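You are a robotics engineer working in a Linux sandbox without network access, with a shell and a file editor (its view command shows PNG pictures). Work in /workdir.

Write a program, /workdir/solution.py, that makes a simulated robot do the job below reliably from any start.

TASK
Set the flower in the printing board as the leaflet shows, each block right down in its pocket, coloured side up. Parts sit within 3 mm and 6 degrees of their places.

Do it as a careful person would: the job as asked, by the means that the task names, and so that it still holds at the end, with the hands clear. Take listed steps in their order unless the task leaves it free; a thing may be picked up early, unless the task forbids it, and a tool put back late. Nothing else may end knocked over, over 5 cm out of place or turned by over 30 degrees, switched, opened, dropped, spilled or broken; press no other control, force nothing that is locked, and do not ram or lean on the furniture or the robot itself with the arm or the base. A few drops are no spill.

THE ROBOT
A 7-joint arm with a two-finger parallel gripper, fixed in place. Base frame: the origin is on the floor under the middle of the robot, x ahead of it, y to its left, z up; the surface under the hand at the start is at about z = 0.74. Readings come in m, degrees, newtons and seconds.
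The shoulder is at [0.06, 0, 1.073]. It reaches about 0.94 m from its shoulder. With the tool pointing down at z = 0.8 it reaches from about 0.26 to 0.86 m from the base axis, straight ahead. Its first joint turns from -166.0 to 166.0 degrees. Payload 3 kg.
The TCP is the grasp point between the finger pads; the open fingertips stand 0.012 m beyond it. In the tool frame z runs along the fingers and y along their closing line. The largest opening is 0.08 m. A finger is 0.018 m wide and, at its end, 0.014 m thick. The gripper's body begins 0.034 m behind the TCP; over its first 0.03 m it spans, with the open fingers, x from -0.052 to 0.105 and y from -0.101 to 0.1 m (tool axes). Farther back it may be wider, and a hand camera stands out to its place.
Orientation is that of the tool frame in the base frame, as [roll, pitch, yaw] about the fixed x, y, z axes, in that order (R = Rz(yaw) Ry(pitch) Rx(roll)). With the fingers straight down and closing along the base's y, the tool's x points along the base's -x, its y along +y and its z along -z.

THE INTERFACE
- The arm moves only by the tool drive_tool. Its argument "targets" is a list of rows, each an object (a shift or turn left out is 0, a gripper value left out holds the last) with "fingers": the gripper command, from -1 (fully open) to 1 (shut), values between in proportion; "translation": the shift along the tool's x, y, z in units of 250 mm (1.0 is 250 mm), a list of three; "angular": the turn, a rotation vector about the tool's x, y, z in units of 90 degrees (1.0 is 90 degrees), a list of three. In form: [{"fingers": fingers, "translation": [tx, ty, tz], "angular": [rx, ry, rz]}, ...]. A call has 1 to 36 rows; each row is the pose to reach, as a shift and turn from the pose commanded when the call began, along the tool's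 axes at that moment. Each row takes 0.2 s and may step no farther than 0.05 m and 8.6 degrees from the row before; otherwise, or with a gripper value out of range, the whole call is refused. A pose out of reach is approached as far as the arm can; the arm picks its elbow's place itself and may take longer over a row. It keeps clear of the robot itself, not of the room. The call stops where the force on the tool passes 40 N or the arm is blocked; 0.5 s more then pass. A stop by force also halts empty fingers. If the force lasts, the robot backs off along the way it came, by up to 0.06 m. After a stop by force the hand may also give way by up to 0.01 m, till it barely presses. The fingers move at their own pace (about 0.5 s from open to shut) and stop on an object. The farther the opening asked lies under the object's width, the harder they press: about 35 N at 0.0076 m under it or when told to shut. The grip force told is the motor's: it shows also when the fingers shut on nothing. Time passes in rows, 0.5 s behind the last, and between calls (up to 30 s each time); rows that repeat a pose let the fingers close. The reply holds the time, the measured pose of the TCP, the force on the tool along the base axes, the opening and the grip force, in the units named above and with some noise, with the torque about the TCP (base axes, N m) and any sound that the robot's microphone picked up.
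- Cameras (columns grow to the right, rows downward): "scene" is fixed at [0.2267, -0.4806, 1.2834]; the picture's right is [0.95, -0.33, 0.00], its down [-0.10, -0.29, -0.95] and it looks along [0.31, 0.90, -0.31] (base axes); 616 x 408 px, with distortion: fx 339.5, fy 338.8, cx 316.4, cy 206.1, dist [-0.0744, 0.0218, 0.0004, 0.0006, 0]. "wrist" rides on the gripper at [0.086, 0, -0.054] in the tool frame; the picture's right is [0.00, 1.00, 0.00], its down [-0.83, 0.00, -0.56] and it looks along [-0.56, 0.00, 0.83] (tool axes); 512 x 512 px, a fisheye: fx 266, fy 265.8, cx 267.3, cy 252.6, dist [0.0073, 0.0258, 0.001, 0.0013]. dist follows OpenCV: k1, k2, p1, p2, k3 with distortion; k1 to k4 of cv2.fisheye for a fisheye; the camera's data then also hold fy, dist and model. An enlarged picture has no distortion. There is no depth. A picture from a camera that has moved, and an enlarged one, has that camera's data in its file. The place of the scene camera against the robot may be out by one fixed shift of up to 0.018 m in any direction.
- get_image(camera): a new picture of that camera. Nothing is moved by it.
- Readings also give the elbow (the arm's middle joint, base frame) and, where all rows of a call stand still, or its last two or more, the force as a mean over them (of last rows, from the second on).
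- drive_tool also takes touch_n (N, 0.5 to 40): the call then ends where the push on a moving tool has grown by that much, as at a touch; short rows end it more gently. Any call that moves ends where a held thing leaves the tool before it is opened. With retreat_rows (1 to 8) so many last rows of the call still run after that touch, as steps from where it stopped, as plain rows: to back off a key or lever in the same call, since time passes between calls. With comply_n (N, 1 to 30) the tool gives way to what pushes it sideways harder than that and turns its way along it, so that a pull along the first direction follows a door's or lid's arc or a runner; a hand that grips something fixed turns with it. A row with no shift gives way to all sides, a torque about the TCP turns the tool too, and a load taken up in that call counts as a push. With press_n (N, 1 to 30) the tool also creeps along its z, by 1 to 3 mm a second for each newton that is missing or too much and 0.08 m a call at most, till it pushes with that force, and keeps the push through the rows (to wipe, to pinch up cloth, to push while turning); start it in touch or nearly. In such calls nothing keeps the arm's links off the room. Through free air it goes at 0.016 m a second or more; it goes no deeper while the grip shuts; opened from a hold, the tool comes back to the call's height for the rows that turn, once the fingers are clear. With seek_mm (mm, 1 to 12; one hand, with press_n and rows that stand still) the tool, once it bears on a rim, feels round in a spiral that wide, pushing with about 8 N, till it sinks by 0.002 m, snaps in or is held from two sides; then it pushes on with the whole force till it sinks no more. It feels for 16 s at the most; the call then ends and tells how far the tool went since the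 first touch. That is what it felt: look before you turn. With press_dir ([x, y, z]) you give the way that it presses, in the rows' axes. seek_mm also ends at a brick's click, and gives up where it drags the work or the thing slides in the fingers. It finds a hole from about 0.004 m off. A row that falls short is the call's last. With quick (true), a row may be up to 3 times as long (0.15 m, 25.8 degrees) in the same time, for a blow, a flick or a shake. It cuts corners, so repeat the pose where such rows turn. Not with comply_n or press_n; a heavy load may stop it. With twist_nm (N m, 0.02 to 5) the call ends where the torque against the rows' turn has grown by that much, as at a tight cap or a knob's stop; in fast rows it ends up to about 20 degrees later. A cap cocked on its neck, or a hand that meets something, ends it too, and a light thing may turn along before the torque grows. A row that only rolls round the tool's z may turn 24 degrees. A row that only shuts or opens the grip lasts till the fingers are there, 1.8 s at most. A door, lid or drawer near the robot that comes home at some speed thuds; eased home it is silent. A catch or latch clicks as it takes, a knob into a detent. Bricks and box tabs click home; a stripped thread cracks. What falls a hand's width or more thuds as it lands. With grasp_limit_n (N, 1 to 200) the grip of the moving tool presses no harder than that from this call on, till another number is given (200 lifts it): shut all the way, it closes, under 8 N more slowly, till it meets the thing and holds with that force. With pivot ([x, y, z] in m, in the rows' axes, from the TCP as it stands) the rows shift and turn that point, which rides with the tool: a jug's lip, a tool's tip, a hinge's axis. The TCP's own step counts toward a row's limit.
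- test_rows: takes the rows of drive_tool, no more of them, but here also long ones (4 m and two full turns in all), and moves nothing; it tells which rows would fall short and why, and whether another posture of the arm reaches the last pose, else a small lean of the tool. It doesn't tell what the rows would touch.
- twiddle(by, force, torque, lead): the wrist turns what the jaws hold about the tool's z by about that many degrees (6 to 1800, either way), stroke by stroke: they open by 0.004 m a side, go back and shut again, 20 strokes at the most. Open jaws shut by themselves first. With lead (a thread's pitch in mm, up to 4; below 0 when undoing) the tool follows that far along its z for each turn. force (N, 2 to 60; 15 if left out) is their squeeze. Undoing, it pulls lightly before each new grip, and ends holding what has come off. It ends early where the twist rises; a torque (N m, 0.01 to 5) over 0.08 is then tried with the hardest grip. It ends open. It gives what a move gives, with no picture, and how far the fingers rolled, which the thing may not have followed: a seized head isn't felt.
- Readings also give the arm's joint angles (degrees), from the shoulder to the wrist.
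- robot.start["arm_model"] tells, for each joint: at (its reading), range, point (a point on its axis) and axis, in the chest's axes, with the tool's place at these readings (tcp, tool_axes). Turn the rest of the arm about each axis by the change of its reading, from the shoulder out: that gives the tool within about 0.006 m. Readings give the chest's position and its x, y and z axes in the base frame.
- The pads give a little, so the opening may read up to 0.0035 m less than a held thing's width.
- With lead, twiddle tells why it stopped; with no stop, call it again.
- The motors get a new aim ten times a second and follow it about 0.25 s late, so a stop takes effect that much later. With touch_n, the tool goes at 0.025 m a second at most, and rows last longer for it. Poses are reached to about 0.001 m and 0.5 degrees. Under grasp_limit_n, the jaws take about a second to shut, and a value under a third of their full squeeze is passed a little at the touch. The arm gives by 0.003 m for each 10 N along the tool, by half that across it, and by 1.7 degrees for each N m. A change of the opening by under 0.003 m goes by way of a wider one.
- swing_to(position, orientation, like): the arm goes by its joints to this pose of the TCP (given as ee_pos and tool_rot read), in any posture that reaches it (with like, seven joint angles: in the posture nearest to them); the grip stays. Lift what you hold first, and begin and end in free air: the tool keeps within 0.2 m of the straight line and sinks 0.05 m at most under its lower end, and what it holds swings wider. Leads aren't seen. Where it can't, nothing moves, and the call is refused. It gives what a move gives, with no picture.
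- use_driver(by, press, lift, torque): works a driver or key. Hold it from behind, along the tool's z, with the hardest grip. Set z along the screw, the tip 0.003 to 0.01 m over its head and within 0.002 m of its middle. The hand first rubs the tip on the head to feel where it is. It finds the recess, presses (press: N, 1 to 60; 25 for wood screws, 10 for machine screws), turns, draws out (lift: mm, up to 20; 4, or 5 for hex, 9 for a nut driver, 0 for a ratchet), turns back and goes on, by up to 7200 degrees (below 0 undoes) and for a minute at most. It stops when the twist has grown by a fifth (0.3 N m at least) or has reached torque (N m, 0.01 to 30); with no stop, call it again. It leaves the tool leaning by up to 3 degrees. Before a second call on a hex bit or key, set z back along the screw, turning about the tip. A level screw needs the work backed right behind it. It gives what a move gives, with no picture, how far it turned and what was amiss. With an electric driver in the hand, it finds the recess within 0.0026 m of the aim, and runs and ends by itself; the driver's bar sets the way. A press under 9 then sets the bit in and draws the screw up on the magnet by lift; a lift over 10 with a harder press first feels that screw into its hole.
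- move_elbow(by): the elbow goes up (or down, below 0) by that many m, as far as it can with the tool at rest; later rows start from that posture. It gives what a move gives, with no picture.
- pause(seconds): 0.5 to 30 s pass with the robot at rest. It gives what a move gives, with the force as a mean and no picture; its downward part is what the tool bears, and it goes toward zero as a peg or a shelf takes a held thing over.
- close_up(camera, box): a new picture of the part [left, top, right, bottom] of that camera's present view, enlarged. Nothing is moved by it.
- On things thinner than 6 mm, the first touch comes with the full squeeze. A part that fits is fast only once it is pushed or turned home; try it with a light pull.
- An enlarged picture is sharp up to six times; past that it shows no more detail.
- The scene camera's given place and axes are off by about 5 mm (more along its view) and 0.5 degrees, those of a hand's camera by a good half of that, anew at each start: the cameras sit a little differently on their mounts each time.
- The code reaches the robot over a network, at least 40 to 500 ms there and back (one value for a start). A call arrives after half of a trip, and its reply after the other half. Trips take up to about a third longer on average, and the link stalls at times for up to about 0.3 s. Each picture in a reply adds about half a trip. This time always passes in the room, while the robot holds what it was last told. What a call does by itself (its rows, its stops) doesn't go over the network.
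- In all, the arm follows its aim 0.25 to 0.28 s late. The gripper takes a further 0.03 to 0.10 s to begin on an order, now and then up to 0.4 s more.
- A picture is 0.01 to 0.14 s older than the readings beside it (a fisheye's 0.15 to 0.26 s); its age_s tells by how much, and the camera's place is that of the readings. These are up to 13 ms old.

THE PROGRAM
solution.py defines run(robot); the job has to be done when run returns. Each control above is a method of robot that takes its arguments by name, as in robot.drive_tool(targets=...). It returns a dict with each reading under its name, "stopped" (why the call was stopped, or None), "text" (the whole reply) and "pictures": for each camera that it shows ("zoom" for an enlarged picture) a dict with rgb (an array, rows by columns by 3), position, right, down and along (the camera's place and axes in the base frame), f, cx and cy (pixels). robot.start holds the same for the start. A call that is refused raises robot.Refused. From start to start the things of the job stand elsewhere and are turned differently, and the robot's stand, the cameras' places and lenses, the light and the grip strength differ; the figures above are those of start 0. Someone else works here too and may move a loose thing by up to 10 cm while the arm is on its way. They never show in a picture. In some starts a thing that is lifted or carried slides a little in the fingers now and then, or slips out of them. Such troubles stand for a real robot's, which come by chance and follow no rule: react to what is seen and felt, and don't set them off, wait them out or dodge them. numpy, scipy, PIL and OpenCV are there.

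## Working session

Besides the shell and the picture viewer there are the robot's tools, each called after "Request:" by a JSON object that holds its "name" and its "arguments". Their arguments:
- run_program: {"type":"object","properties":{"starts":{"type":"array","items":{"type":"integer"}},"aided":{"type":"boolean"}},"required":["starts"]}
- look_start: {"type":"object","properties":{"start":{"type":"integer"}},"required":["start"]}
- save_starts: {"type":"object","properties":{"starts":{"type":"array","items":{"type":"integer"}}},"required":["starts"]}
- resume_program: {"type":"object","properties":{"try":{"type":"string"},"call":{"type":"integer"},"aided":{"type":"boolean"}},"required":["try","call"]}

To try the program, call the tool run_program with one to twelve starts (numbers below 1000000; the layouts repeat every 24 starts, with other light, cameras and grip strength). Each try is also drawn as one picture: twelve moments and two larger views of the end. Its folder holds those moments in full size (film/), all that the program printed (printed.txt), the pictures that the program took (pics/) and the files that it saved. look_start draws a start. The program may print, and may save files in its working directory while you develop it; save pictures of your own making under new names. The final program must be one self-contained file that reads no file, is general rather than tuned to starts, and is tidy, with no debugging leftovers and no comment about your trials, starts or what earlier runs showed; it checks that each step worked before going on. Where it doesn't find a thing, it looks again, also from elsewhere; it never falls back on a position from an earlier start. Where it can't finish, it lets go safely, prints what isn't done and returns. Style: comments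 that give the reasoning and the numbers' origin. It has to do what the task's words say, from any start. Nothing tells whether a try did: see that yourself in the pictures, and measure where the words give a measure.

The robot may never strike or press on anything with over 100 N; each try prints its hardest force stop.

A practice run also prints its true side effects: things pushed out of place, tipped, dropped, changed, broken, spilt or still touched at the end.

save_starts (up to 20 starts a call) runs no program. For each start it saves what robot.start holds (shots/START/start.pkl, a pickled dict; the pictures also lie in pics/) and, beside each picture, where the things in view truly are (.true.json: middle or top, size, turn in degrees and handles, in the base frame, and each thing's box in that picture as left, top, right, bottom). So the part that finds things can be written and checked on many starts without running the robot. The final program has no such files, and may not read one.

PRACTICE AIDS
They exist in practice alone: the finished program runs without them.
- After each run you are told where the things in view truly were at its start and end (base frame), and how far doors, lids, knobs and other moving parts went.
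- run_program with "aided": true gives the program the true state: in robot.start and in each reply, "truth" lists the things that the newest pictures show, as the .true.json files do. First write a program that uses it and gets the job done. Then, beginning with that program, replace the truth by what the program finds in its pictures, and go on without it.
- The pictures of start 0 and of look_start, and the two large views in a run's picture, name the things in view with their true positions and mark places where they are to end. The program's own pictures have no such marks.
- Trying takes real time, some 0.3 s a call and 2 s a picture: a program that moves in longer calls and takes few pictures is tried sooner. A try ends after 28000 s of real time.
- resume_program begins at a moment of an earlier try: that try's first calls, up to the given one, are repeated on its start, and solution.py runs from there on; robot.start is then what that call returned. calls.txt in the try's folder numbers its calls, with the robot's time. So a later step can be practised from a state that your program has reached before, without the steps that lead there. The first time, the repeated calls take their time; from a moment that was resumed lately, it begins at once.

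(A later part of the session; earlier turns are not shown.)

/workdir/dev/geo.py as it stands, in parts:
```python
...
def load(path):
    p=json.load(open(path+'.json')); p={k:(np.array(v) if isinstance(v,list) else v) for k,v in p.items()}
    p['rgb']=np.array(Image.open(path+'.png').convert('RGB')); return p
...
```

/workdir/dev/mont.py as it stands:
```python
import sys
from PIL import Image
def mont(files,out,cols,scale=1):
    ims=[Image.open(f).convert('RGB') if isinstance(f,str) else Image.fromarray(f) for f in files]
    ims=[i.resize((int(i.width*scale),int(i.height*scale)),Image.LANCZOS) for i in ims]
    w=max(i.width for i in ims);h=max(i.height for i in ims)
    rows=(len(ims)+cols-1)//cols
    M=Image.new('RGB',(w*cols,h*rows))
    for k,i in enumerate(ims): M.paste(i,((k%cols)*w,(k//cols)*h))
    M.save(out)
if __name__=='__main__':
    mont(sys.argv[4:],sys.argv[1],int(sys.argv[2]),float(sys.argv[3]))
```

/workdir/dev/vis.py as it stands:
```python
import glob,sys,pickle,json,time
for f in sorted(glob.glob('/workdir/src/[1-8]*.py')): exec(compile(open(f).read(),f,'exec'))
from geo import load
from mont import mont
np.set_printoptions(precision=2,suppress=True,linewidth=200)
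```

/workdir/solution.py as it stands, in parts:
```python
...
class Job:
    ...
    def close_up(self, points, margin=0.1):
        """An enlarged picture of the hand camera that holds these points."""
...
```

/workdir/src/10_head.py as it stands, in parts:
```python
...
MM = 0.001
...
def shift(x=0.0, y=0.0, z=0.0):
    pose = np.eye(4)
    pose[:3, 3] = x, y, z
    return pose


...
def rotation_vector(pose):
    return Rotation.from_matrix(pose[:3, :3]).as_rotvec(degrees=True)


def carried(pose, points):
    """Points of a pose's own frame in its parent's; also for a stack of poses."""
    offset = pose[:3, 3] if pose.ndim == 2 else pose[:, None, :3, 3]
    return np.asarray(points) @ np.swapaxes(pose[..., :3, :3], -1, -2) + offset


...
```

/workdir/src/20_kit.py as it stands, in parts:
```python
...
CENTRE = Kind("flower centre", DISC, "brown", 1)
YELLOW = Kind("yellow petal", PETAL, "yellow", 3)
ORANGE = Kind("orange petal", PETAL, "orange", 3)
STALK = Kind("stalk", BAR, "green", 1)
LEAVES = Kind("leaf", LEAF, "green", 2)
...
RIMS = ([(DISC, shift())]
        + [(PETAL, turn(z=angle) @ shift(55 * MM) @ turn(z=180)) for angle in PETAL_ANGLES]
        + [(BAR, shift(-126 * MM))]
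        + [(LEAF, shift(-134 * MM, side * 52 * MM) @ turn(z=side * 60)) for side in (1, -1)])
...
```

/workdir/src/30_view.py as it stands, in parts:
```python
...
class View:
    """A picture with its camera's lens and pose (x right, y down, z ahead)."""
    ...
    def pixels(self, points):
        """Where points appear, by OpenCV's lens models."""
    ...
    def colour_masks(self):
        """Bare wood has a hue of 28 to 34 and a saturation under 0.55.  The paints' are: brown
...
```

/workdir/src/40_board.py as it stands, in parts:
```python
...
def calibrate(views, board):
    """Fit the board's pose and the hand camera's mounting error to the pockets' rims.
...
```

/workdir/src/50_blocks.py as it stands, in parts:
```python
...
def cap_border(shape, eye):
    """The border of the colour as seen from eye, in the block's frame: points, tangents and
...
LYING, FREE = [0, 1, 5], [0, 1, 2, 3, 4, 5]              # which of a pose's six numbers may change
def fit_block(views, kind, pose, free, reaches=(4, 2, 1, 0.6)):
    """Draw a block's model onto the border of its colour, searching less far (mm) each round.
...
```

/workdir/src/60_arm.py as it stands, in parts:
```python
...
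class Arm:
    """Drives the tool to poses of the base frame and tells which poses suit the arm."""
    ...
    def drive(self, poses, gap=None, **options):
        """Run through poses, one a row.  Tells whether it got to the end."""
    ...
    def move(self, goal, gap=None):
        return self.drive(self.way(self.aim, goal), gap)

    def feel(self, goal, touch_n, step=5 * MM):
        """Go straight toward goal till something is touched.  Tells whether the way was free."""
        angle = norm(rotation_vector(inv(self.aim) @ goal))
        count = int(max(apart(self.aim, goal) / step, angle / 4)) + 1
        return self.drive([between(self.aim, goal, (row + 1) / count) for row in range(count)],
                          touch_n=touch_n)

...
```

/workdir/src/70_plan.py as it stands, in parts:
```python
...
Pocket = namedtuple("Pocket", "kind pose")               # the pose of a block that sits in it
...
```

View /workdir/runs/005_start5/film.png

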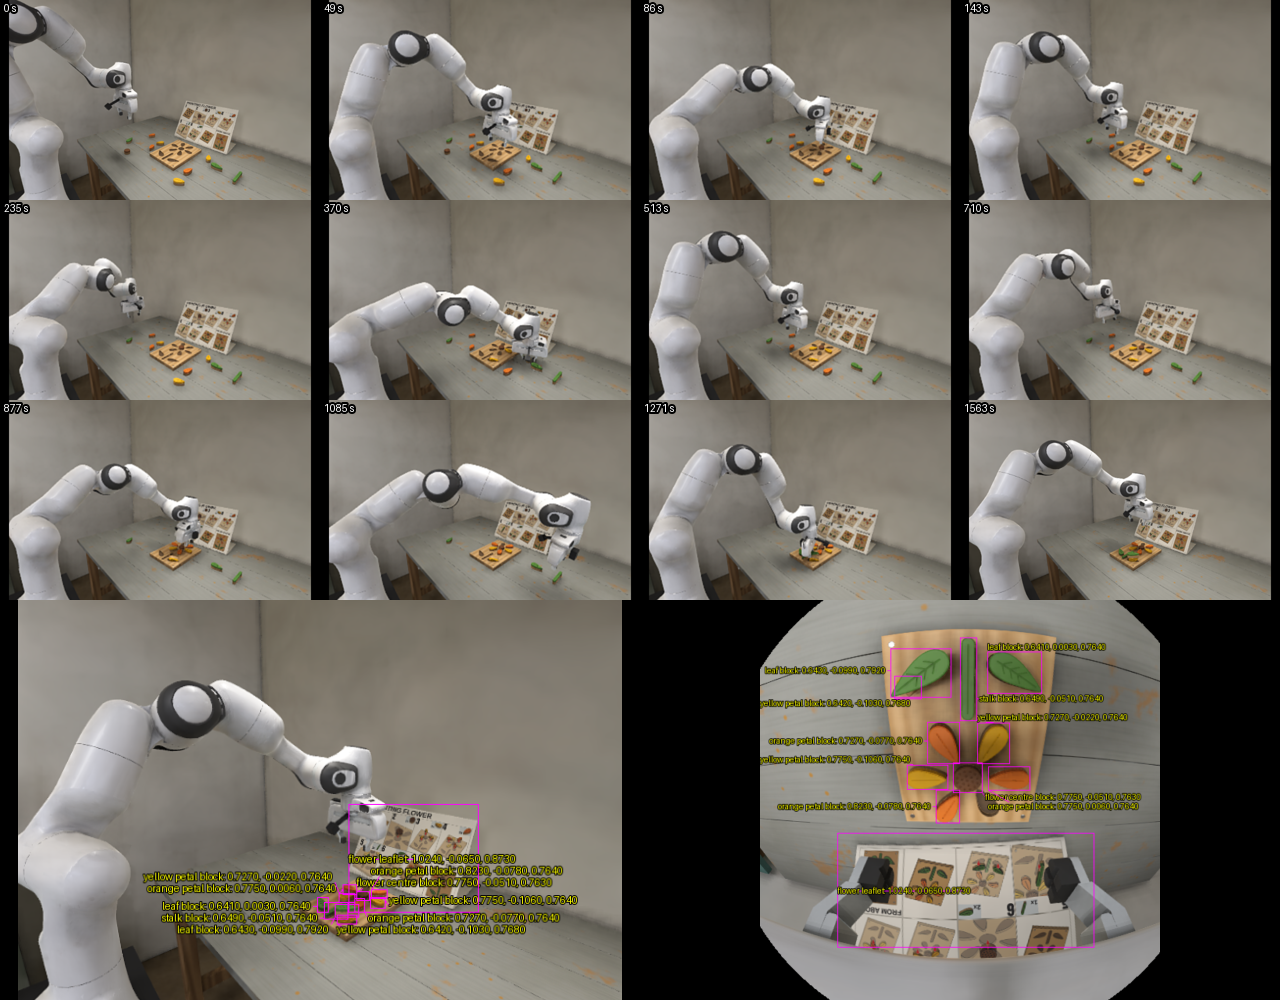

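```bash
cd /workdir; grep -v "seen\|routes" runs/005_start5/printed.txt | cut -c1-170 | sed -n 121,260p | grep -v "plan\|confirmed"; head -70 runs/005_start5/calls.txt | cut -c1-160
```

```text
   held [ 0.41 -0.12 -0.19] [-0.07 -0.09 -0.05] 0.9
   above [-0.46  0.22  2.01]
   down [ 0.04 -0.48 -0.19] [0.8, -1.1, 0.0]
   sits [-2.36 -0.05  2.64] [-2.5   0.66 -0.11] 0.9
== orange petal 845.5
== orange petal 873.5
== orange petal 910.0
== orange petal 949.8
== orange petal 980.9
== orange petal 1019.0
== orange petal 1055.5
== orange petal 1086.8
== orange petal 1123.4
== orange petal 1159.8
== stalk 1190.7
   gripped 0.0134 0.014200000000009285 [ 0.6  -0.19 -0.75]
   held [-1.18 -0.08  1.53] [ 0.56 -0.14  0.07] 0.85
   above [-0.85 -0.34  1.58]
   down [-0.45 -0.44 -7.32] [-0.6, -0.1, 0.6]
   sits [ 1.26 -0.83 -0.96] [ 3.61 -1.03  0.19] 0.78
== leaf 1219.7
   gripped 0.0289 0.02988968184636878 [ 0.22  0.28 -1.4 ]
   held [-0.64 -0.06  1.91] [-0.05  0.14  0.63] 0.96
   above [0.06 0.76 1.91]
   down [-0.24  0.36 -7.57] [0.3, 0.4, 1.4]
   sits [-0.35  0.38  1.42] [-0.33  0.42  0.01] 0.96
== leaf 1247.0
   gripped 0.0288 0.02988968184636878 [-1.06  0.36 -0.1 ]
   held [2.35 0.35 1.56] [-0.16  0.15  1.31] 0.92
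   above [ 1.05 -2.49 27.06]
   down [ 1.05 -2.19 27.06] [-0.6, 0.6, 1.1]
   STOP 1269.5 stopped in row 2: the force on the tool passed its limit at 40 N (the readings are from after the stop); the commanded pose is now the measured one [0.6351
   held [-3.11  0.18  6.25] [-0.25 -7.38  0.82] 0.92
   above [ 1.59  4.26 27.18]
   down [ 1.53  4.21 27.06] [-0.6, 1.0, 0.8]
   STOP 1275.3 stopped in row 2: the force on the tool passed its limit at 45 N (the readings are from after the stop); the commanded pose is now the measured one [0.638,
   held [-0.09 -0.   -0.43] [ 0.03 -0.24  0.04] 0.96
   above [ 4.72  1.29 25.97]
   down [ 4.62  1.39 26.07] [-0.4, 0.1, 1.3]
   STOP 1281.1 stopped in row 2: the force on the tool passed its limit at 43 N (the readings are from after the stop); the commanded pose is now the measured one [0.6394
   held [0.17 0.12 0.27] [-0.12 -0.02 -0.01] 0.9
   above [ 6.34  1.72 25.44]
   down [ 6.67  1.94 25.34] [0.1, 1.0, 1.5]
   sits [2.76 1.87 2.01] [-2.74 -3.21 -6.39] 0.25
== leaf 1293.0
== leaf 1321.1
== leaf 1352.8
== leaf 1383.9
== leaf 1416.0
== leaf 1447.1
== leaf 1483.2
== leaf 1519.8
filled 4
                                                                                                                                                                          
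1 2.9 s drive_tool
2 4.3 s pause
3 4.5 s get_image
4 7.9 s drive_tool
5 9.3 s pause
6 9.5 s get_image
7 10.8 s close_up
8 12.8 s drive_tool
9 14.2 s pause
10 14.5 s close_up
11 18.1 s drive_tool
12 19.5 s pause
13 19.8 s close_up
14 23.4 s drive_tool
15 24.8 s pause
16 25.0 s close_up
17 28.6 s drive_tool
18 30.1 s pause
19 30.3 s close_up
20 32.9 s drive_tool
21 34.3 s pause
22 34.5 s get_image
23 37.1 s drive_tool
24 38.5 s pause
25 38.7 s get_image
26 42.6 s drive_tool
27 44.0 s pause
28 44.2 s get_image
29 47.3 s drive_tool
30 48.7 s pause
31 48.9 s get_image
32 53.1 s drive_tool
33 54.5 s pause
34 54.7 s get_image
35 57.1 s drive_tool
36 58.5 s pause
37 58.7 s get_image
38 63.6 s drive_tool
39 65.0 s pause
40 65.2 s get_image
41 66.7 s drive_tool
42 69.6 s drive_tool
43 71.0 s drive_tool
44 72.3 s drive_tool
45 75.0 s drive_tool
46 76.7 s drive_tool
47 78.1 s pause
48 78.3 s close_up
49 80.0 s drive_tool
50 83.6 s drive_tool
51 84.9 s drive_tool
52 86.2 s drive_tool
53 87.6 s pause
54 87.9 s close_up
55 89.4 s pause
56 89.7 s get_image
57 91.6 s drive_tool
58 93.0 s pause
59 93.2 s get_image
60 98.7 s drive_tool
61 100.1 s pause
62 100.3 s get_image
63 102.7 s drive_tool
64 104.2 s pause
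65 104.4 s get_image
66 108.3 s drive_tool
67 109.7 s pause
68 109.9 s get_image
69 112.8 s drive_tool
70 114.2 s pause
```

```bash
cd /workdir; awk '$2>295 && $2<365' runs/005_start5/calls.txt | grep -v drive | grep -v pause | tr '\n' ';'; echo; ls runs/005_start5/pics/*.png | wc -l; ls runs/005_start5/pics | grep png | sed -n 55,80p | tr '\n' ' '; cat runs/005_start5/pics/060_*.json
```

```text
170 295.5 s get_image;179 310.0 s get_image;182 314.6 s get_image;190 329.0 s close_up;195 334.8 s close_up;200 340.4 s close_up;205 346.1 s close_up;212 356.8 s close_up;214 358.7 s get_image;
281
197_wrist.png 200_wrist.png 204_wrist.png 213_wrist.png 217_wrist.png 225_zoom.png 231_zoom.png 236_zoom.png 241_zoom.png 249_zoom.png 251_wrist.png 254_wrist.png 263_zoom.png 268_zoom.png 275_zoom.png 278_wrist.png 281_wrist.png 284_wrist.png 288_wrist.png 291_wrist.png 294_wrist.png 297_wrist.png 301_wrist.png 304_wrist.png 307_wrist.png 310_wrist.png {"position": [0.733, 0.0235, 0.8447], "right": [0.8664, 0.4993, 0.0016], "down": [0.412, -0.7167, 0.5627], "along": [0.2822, -0.4869, -0.8267], "f": 821.9, "cx": 258.9, "cy": -60.3, "age_s": 0.218}
```

```bash
cd /workdir/dev; P=../runs/005_start5/pics; python3 mont.py /tmp/m.png 3 1 $P/204_wrist.png $P/213_wrist.png $P/217_wrist.png $P/225_zoom.png $P/249_zoom.png $P/284_wrist.png
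```

```text
(no output)
```

View /tmp/m.png

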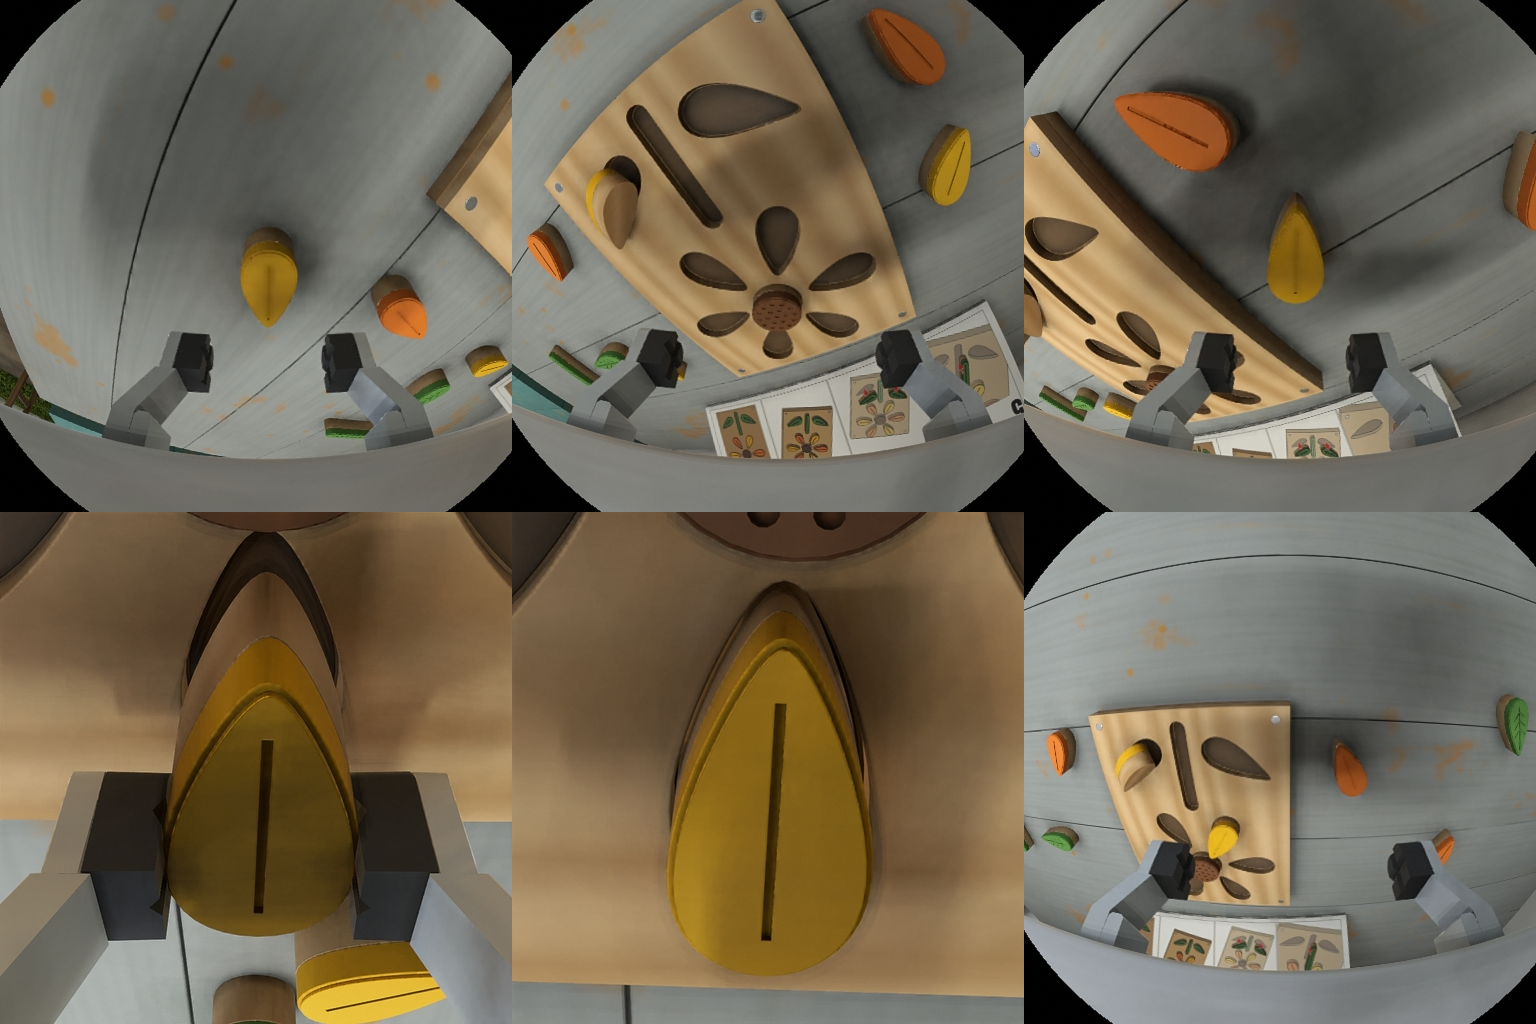

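```bash
cd /workdir; cp solution.py dev/solution_v1.py; cat src/10_head.py src/60_arm.py > solution.py; cat >> solution.py <<'EOF'
def run(robot):
    import pickle
    np.set_printoptions(precision=2, suppress=True, linewidth=200)
    print(list(robot.start.keys()))
    r = robot.pause(seconds=0.7)
    arm = Arm.__new__(Arm); arm.robot = robot; arm.reading = r; arm.aim = arm.pose
    home = arm.aim.copy()
    def show(tag):
        r = arm.reading
        print(tag, r["clock"], (arm.pose - home)[:3, 3] / MM, rotation_vector(inv(home) @ arm.pose), r["contact_force"], r["moment"], r["finger_gap"], "|", r["stopped"], "|", r["text"].split("chest axes")[1].split("\n", 1)[1:])
    # home is 8 mm over the rim, but about 2 mm off along the petal
    for dx, dy in ((0, 0), (1.5, 1.5), (-1.5, -1.5), (3, 0)):
        print("--- seek", dx, dy)
        arm.feel(shift(dx * MM, dy * MM, -19 * MM) @ home if False else shift(dx * MM, dy * MM, -5 * MM) @ home, 3)
        arm.feel(shift(dx * MM, dy * MM, -20 * MM) @ home, 3, step=0.8 * MM); show("touch")
        arm.drive([arm.aim] * 2, press_n=8, seek_mm=3); show("seek")
        arm.reading = robot.pause(seconds=0.5); show("pause")
        arm.aim = arm.pose
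        arm.move(shift(z=home[2, 3] - arm.aim[2, 3]) @ arm.aim); show("up")
        robot.close_up(camera="wrist", box=[170, 210, 370, 410])
    print(" " * 1700)
EOF
```

```text
(no output)
```

Request:
{"name": "resume_program", "arguments": {"try": "005_start5", "call": 190}}

```text
start 5: the program crashed; ended at 343 s after 5 calls; force stops 0; side effects: fb petal0 is still touched; picture: runs/006_start5/film.png
truly, at the start (base frame, m): flower centre block middle [0.505, 0.172, 0.751], turned 135.0 degrees; yellow petal block middle [0.733, 0.107, 0.752], turned -35.0 degrees; orange petal block middle [0.632, -0.216, 0.752], turned 165.0 degrees; yellow petal block middle [0.539, -0.233, 0.752], turned 118.0 degrees; orange petal block middle [0.65, 0.104, 0.752], turned 24.0 degrees; yellow petal block middle [0.812, -0.229, 0.752], turned -153.0 degrees; orange petal block middle [0.77, 0.244, 0.752], turned -14.0 degrees; stalk block middle [0.769, -0.418, 0.751], turned 0.0 degrees; leaf block middle [0.773, -0.304, 0.752], turned -95.0 degrees; leaf block middle [0.6, 0.292, 0.752], turned 24.0 degrees
truly, at the end (base frame, m): flower centre block middle [0.775, -0.051, 0.763], turned 135.0 degrees; yellow petal block middle [0.776, -0.105, 0.764], turned -91.0 degrees; orange petal block middle [0.632, -0.216, 0.752], turned 165.0 degrees; yellow petal block middle [0.644, -0.103, 0.769], turned 129.0 degrees; orange petal block middle [0.65, 0.104, 0.752], turned 24.0 degrees; yellow petal block middle [0.812, -0.229, 0.752], turned -153.0 degrees; orange petal block middle [0.77, 0.244, 0.752], turned -14.0 degrees; stalk block middle [0.769, -0.418, 0.751], turned 0.0 degrees; leaf block middle [0.773, -0.304, 0.752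], turned -95.0 degrees; leaf block middle [0.6, 0.292, 0.752], turned 24.0 degrees; flower leaflet middle [1.024, -0.065, 0.873], turned -86.0 degrees
['stopped', 'text', 'clock', 'ee_pos', 'tool_rot', 'contact_force', 'moment', 'finger_gap', 'grip_force', 'joint angles', 'elbow', 'chest position', 'chest axes', '2.33 times; it has an f, cx and cy of its own', 'pictures', 'arm_model']
--- seek 0 0
touch 336.1 [  0.2   0.4 -17.1] [-0.1  0.1  0.4] [-0.1, 0.1, 0.3] [0.03, 0.0, 0.01] 0.0267 | stopped in row 19: the force on the tool changed by as much as was asked; the commanded pose now lies on the row's line, as far along as the tool got | ["stopped in row 19: the force on the tool changed by as much as was asked; the commanded pose now lies on the row's line, as far along as the tool got"]
   STOP 341.3 stopped in row 2: it sank and bears again, or is held from two sides; the commanded pose is now the measured one [0.7756, -0.1147, 0.7739] [6.5, 56.7, -20.3, 79.3, 22.7, 48.1, 68.2]
seek 341.3 [  1.2   0.2 -17.1] [ 0.1  0.1 -1. ] [0.1, -0.1, 0.3] [-0.04, 0.01, 0.01] 0.0266 | stopped in row 2: it sank and bears again, or is held from two sides; the commanded pose is now the measured one | ['stopped in row 2: it sank and bears again, or is held from two sides; the commanded pose is now the measured one']
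pause 342.5 [  1.2   0.2 -17.2] [-0. -0. -1.] [-0.5, 0.5, 0.6] [-0.01, -0.01, -0.02] 0.0266 | None | []
Traceback (most recent call last):
  File "solution.py", line 226, in run
    arm.move(shift(z=home[2, 3] - arm.aim[2, 3]) @ arm.aim); show("up")
    ~~~~~~~~^^^^^^^^^^^^^^^^^^^^^^^^^^^^^^^^^^^^^^^^^^^^^^^
  File "solution.py", line 188, in move
    return self.drive(self.way(self.aim, goal), gap)
                      ~~~~~~~~^^^^^^^^^^^^^^^^
  File "solution.py", line 159, in way
    x, y = tool[:2, 3] - self.shoulder[:2]
                         ^^^^^^^^^^^^^
AttributeError: 'Arm' object has no attribute 'shoulder'
```

```bash
cd /workdir; sed -i 's/arm = Arm.__new__(Arm); arm.robot = robot; arm.reading = r; arm.aim = arm.pose/arm = Arm(robot)/; s/for dx, dy in ((0, 0), (1.5, 1.5), (-1.5, -1.5), (3, 0)):/for dx, dy in ((2, 2), (-1.5, -1.5), (3, 0), (0, 3), (0, -2)):/' solution.py
```

```text
(no output)
```

Request:
{"name": "resume_program", "arguments": {"try": "005_start5", "call": 190}}

```text
start 5: the program ran to its end; ended at 390 s after 31 calls; force stops 0; side effects: fb petal0 is still touched; picture: runs/007_start5/film.png
truly, at the start (base frame, m): flower centre block middle [0.505, 0.172, 0.751], turned 135.0 degrees; yellow petal block middle [0.733, 0.107, 0.752], turned -35.0 degrees; orange petal block middle [0.632, -0.216, 0.752], turned 165.0 degrees; yellow petal block middle [0.539, -0.233, 0.752], turned 118.0 degrees; orange petal block middle [0.65, 0.104, 0.752], turned 24.0 degrees; yellow petal block middle [0.812, -0.229, 0.752], turned -153.0 degrees; orange petal block middle [0.77, 0.244, 0.752], turned -14.0 degrees; stalk block middle [0.769, -0.418, 0.751], turned 0.0 degrees; leaf block middle [0.773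, -0.304, 0.752], turned -95.0 degrees; leaf block middle [0.6, 0.292, 0.752], turned 24.0 degrees
truly, at the end (base frame, m): flower centre block middle [0.775, -0.051, 0.763], turned 135.0 degrees; yellow petal block middle [0.776, -0.105, 0.781], turned -90.0 degrees; orange petal block middle [0.632, -0.216, 0.752], turned 165.0 degrees; yellow petal block middle [0.644, -0.103, 0.769], turned 129.0 degrees; orange petal block middle [0.65, 0.104, 0.752], turned 24.0 degrees; yellow petal block middle [0.812, -0.229, 0.752], turned -153.0 degrees; orange petal block middle [0.77, 0.244, 0.752], turned -14.0 degrees; stalk block middle [0.769, -0.418, 0.751], turned 0.0 degrees; leaf block middle [0.773, -0.304, 0.752], turned -95.0 degrees; leaf block middle [0.6, 0.292, 0.752], turned 24.0 degrees; flower leaflet middle [1.024, -0.065, 0.873], turned -86.0 degrees
d pose now lies on the row's line, as far along as the tool got"]
   STOP 387.1 stopped in row 2: it sank and bears again, or is held from two sides; the commanded pose is now the measured one [0.7755, -0.115, 0.7743] [6.4, 56.9, -20.0, 78.9, 20.9, 48.5, 67.6]
seek 387.1 [  1.    0.1 -16.5] [ 0.66 -0.92 -3.09] [0.3, -0.3, -0.5] [0.0, 0.0, -0.04] 0.0265 | stopped in row 2: it sank and bears again, or is held from two sides; the commanded pose is now the measured one | ['stopped in row 2: it sank and bears again, or is held from two sides; the commanded pose is now the measured one']
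pause 388.3 [  1.1   0.1 -16.5] [ 0.56 -0.92 -3.09] [-1.0, -0.2, 0.0] [-0.03, 0.01, 0.0] 0.0265 | None | []
up 389.5 [ 1.8  0.4 -0.2] [ 0.66 -0.92 -3.19] [0.2, 0.9, -0.4] [0.01, -0.03, 0.03] 0.0265 | None | []
```

```bash
cd /workdir; cat runs/007_start5/printed.txt | grep -v STOP | cut -c1-230
```

```text
['stopped', 'text', 'clock', 'ee_pos', 'tool_rot', 'contact_force', 'moment', 'finger_gap', 'grip_force', 'joint angles', 'elbow', 'chest position', 'chest axes', '2.33 times; it has an f, cx and cy of its own', 'pictures', 'arm_m
--- seek 2 2
touch 334.1 [ 2.2  2.4 -9.1] [-0.   0.1 -0.1] [-0.2, 0.6, -0.2] [0.03, 0.02, 0.03] 0.0265 | stopped in row 9: the force on the tool changed by as much as was asked; the commanded pose now lies on the row's line, as far along as th
seek 339.0 [  0.    0.5 -16.7] [-0.3 -0.1 -0.1] [0.7, 0.4, 1.0] [-0.02, 0.0, 0.02] 0.0265 | stopped in row 2: it sank and bears again, or is held from two sides; the commanded pose is now the measured one | ['stopped in row 2: it 
pause 340.2 [  0.    0.5 -16.7] [-0.3 -0.1 -0.1] [-0.2, 0.3, 0.8] [0.0, 0.02, 0.02] 0.0265 | None | []
up 341.3 [-0.3  0.2 -0.7] [-0.3 -0.1 -0.1] [-0.4, -0.6, 0.1] [-0.02, 0.02, -0.01] 0.0265 | None | []
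--- seek -1.5 -1.5
touch 345.1 [-1.1 -0.8 -9. ] [-0.3 -0.1 -0.1] [0.4, 0.9, 0.0] [-0.01, 0.0, 0.01] 0.0265 | stopped in row 8: the force on the tool changed by as much as was asked; the commanded pose now lies on the row's line, as far along as the 
seek 350.7 [  0.    0.4 -17. ] [-0.4  0.  -1. ] [0.0, 0.0, 1.1] [-0.02, 0.01, 0.0] 0.0265 | stopped in row 2: it sank and bears again, or is held from two sides; the commanded pose is now the measured one | ['stopped in row 2: it 
pause 351.9 [  0.2   0.4 -17. ] [-0.5  0.  -1. ] [-0.2, -0.1, -0.1] [-0.04, -0.02, -0.03] 0.0265 | None | []
up 353.1 [-0.4  0.2 -0.4] [-0.5  0.  -1. ] [0.2, -0.5, 0.5] [-0.01, 0.02, 0.0] 0.0265 | None | []
--- seek 3 0
touch 356.6 [ 3.6 -0.7 -8.8] [-0.  -0.3 -0.1] [0.1, 0.4, 0.0] [0.01, -0.01, 0.01] 0.0265 | stopped in row 7: the force on the tool changed by as much as was asked; the commanded pose now lies on the row's line, as far along as the
seek 362.3 [  0.3   0.2 -16.8] [-0.1 -0.1 -0.7] [-0.6, -0.7, -0.4] [0.0, -0.02, 0.02] 0.0265 | stopped in row 2: it sank and bears again, or is held from two sides; the commanded pose is now the measured one | ['stopped in row 2: 
pause 363.5 [  0.3   0.2 -16.8] [-0.1 -0.2 -0.7] [-0.1, 0.3, 0.6] [0.0, 0.01, 0.01] 0.0265 | None | []
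up 364.6 [ 0.2  0.4 -0.5] [-0.1 -0.2 -0.7] [0.8, -1.2, -0.5] [0.0, 0.0, 0.03] 0.0265 | None | []
--- seek 0 3
touch 368.6 [ 0.4  2.6 -9.8] [-0.1 -0.1 -0.2] [-0.9, -0.4, 0.5] [0.0, 0.0, -0.01] 0.0265 | stopped in row 9: the force on the tool changed by as much as was asked; the commanded pose now lies on the row's line, as far along as the
seek 373.8 [ -0.1  -0.2 -16. ] [-0.3  0.4 -2.2] [-0.5, -0.6, 1.1] [0.01, 0.03, -0.02] 0.0265 | stopped in row 2: it sank and bears again, or is held from two sides; the commanded pose is now the measured one | ['stopped in row 2: 
pause 375.0 [  0.   -0.1 -16. ] [-0.4  0.4 -2.2] [0.0, 0.6, 0.4] [0.0, 0.01, 0.0] 0.0265 | None | []
up 376.1 [ 0.8  0.3 -0.4] [-0.3  0.4 -2.2] [0.6, -0.8, 0.1] [-0.01, 0.01, 0.05] 0.0265 | None | []
--- seek 0 -2
touch 380.1 [ 0.1 -1.5 -8.9] [ 0.1 -0.1 -0.1] [-0.2, 1.3, 0.7] [0.01, 0.04, 0.02] 0.0265 | stopped in row 9: the force on the tool changed by as much as was asked; the commanded pose now lies on the row's line, as far along as the
seek 387.1 [  1.    0.1 -16.5] [ 0.66 -0.92 -3.09] [0.3, -0.3, -0.5] [0.0, 0.0, -0.04] 0.0265 | stopped in row 2: it sank and bears again, or is held from two sides; the commanded pose is now the measured one | ['stopped in row 2:
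pause 388.3 [  1.1   0.1 -16.5] [ 0.56 -0.92 -3.09] [-1.0, -0.2, 0.0] [-0.03, 0.01, 0.0] 0.0265 | None | []
up 389.5 [ 1.8  0.4 -0.2] [ 0.66 -0.92 -3.19] [0.2, 0.9, -0.4] [0.01, -0.03, 0.03] 0.0265 | None | []
                                                                                                                                                                                                                                      
```

```bash
cd /workdir/dev; cat > t1.py <<'EOF'
from vis import *
R='../runs/005_start5/'
board,mount,cast,leaflet,camera=pickle.load(open(R+'cal.pkl','rb'))
kinds=[CENTRE,YELLOW,ORANGE,YELLOW,ORANGE,YELLOW,ORANGE,STALK,LEAVES,LEAVES]
pockets=[Pocket(k,board@p@shift(z=15*MM)) for k,(_,p) in zip(kinds,RIMS)]
zs=sorted(glob.glob(R+'pics/*_zoom.png'))
def draw(v,kind,pose,img=None,col=(0,255,255)):
    img=np.uint8(np.clip(v.rgb*1.3,0,255)).copy() if img is None else img
    pts,_,_=cap_border(kind.shape,carried(inv(pose),v.eye))
    for u in v.pixels(carried(pose,pts)): cv2.circle(img,tuple(np.int32(u*16)),12,col,-1,cv2.LINE_AA,4)
    return img
if __name__=='__main__':
  out=[]
  for f in zs:
    v=View(load(f[:-4]),mount,cast)
    tool=v.given@inv(camera)
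    if abs(tool[2,3]-0.825)<0.01:
        p=min(pockets,key=lambda p:norm(p.pose[:2,3]-tool[:2,3]))
        pose,a=fit_block([v],p.kind,p.pose,FREE)
        pose2,a2=fit_block([v],p.kind,p.pose,LYING,(2,1,0.6))
        print(f[-12:],p.kind.name,(inv(p.pose)@pose)[:3,3]/MM,round(a,2),(inv(p.pose)@pose2)[:3,3]/MM,round(a2,2))
        out.append(draw(v,p.kind,pose,draw(v,p.kind,p.pose),(255,0,255)))
  mont(out,'/tmp/m.png',4,0.9)
EOF
python3 t1.py
```

```text
068_zoom.png flower centre [-3.45  4.55  3.8 ] 0.81 [ 0.21 -0.82  0.  ] 0.74
249_zoom.png yellow petal [-6.81 -0.52 -2.52] 0.88 [-1.29  0.2   0.  ] 0.78
275_zoom.png yellow petal [-1.22  0.73  1.63] 0.98 [0.31 0.46 0.  ] 0.79
502_zoom.png orange petal [-0.72  0.26  1.68] 1.0 [0.48 0.22 0.  ] 0.9
521_zoom.png orange petal [-5.39 -1.38 -1.23] 0.94 [-1.35 -0.19  0.  ] 0.81
784_zoom.png stalk [ 1.26 -0.83 -0.96] 0.78 [ 0.77 -0.59  0.  ] 0.69
801_zoom.png leaf [-0.35  0.38  1.42] 0.96 [0.95 0.51 0.  ] 0.81
835_zoom.png leaf [2.76 1.87 2.01] 0.25 [1.61 1.75 0.  ] 0.18
```

View /tmp/m.png

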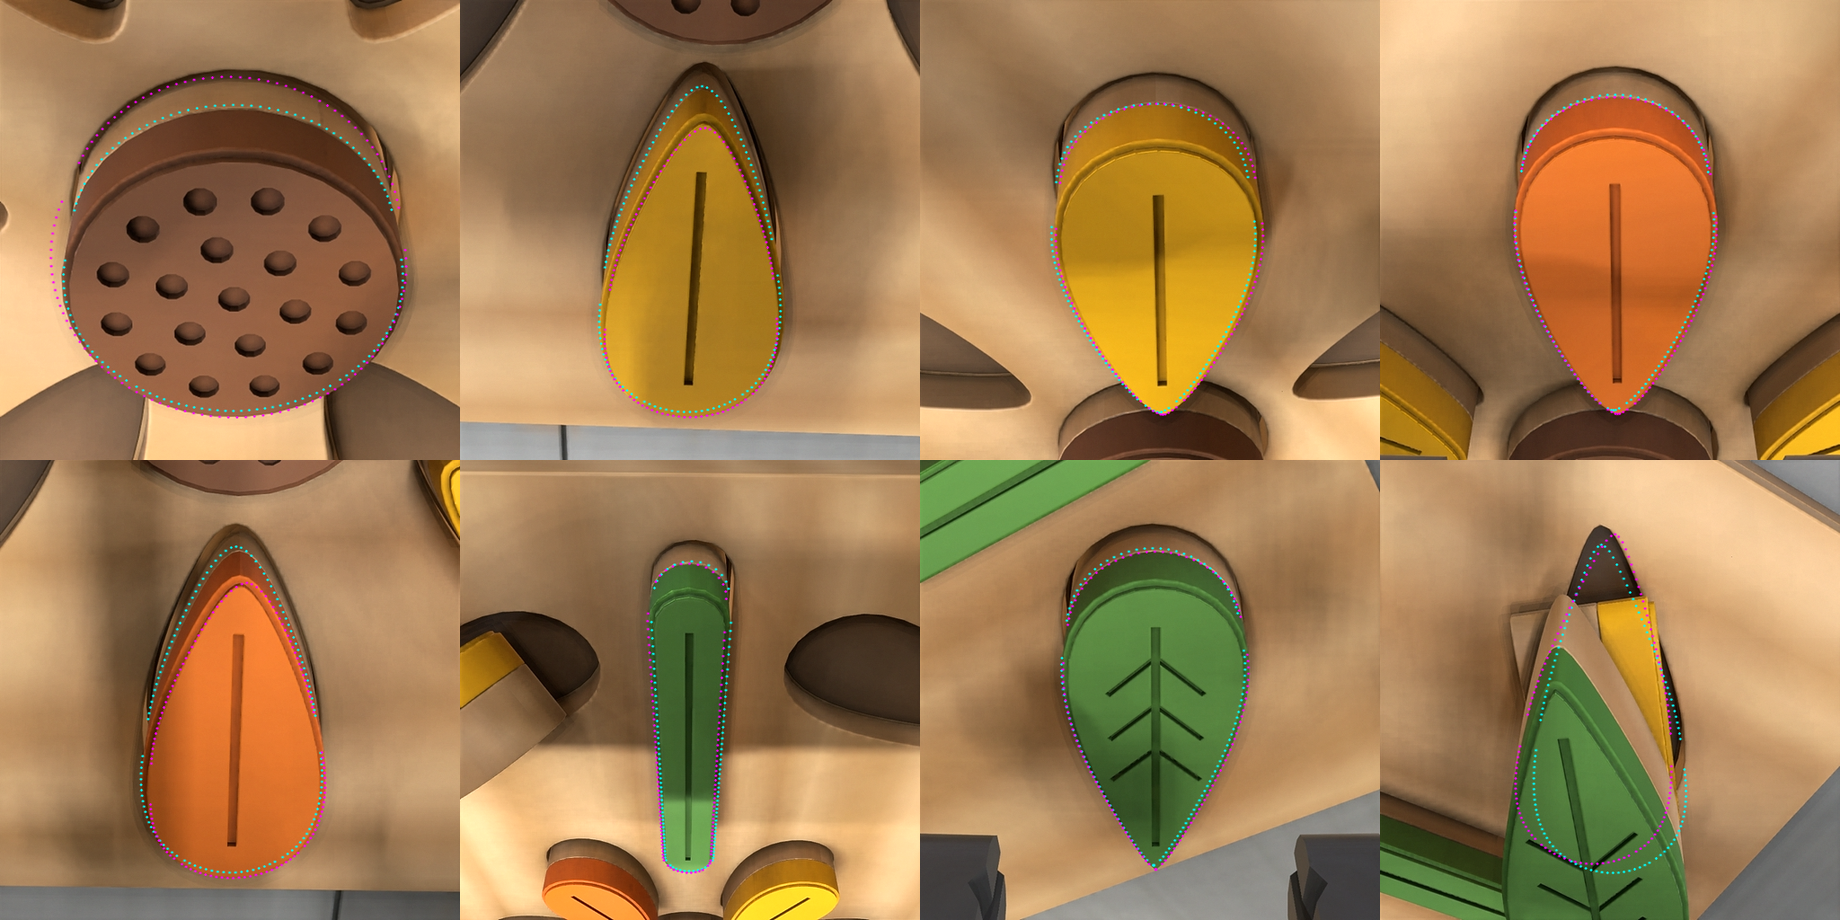

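```bash
cd /workdir/dev; cat > t2.py <<'EOF'
from t1 import *
out=[]
def maskimg(v):
    m=v.colour_masks(); img=np.uint8(v.rgb.mean(2,keepdims=True).repeat(3,2)*0.6)
    for c,col in dict(brown=(200,0,200),orange=(255,90,0),yellow=(255,255,0),green=(0,220,0)).items(): img[m[c]]=col
    return img
if __name__=='__main__':
  for n in '060 068 225 249 275 521 784 835'.split():
    v=View(load(R+'pics/%s_zoom'%n),mount,cast)
    img=maskimg(v)
    for s,p in RIMS:
        for u in v.pixels(carried(board@p,s.rim)): cv2.circle(img,tuple(np.int32(u*16)),12,(0,255,255),-1,cv2.LINE_AA,4)
    out.append(img)
  mont(out,'/tmp/m.png',4,0.9)
  views=[View(load(f[:-4]),mount,cast) for f in zs[1:5]]
  b,m,a=calibrate(views,board); print(b[:3,3]/MM,m[:3,3]/MM,rotation_vector(m),a)
  for n in ['213_wrist','068_zoom','784_zoom']:
    views.append(View(load(R+'pics/'+n),mount,cast))
    b,m,a=calibrate(views,board); print(b[:3,3]/MM,m[:3,3]/MM,rotation_vector(m),a)
EOF
python3 t2.py
```

```text
[774.72 -50.2  759.3 ] [-0.35 -1.81  5.6 ] [-0.16  0.18 -0.16] 0.98625
[774.71 -49.94 759.22] [-0.42 -1.69  5.56] [-0.14  0.25 -0.39] 0.9448333333333333
[774.71 -49.97 759.24] [-0.44 -1.73  5.55] [-0.15  0.26 -0.37] 0.8018055555555555
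[774.71 -50.05 759.28] [-0.5  -1.75  5.53] [-0.16  0.25 -0.28] 0.7141666666666666
```

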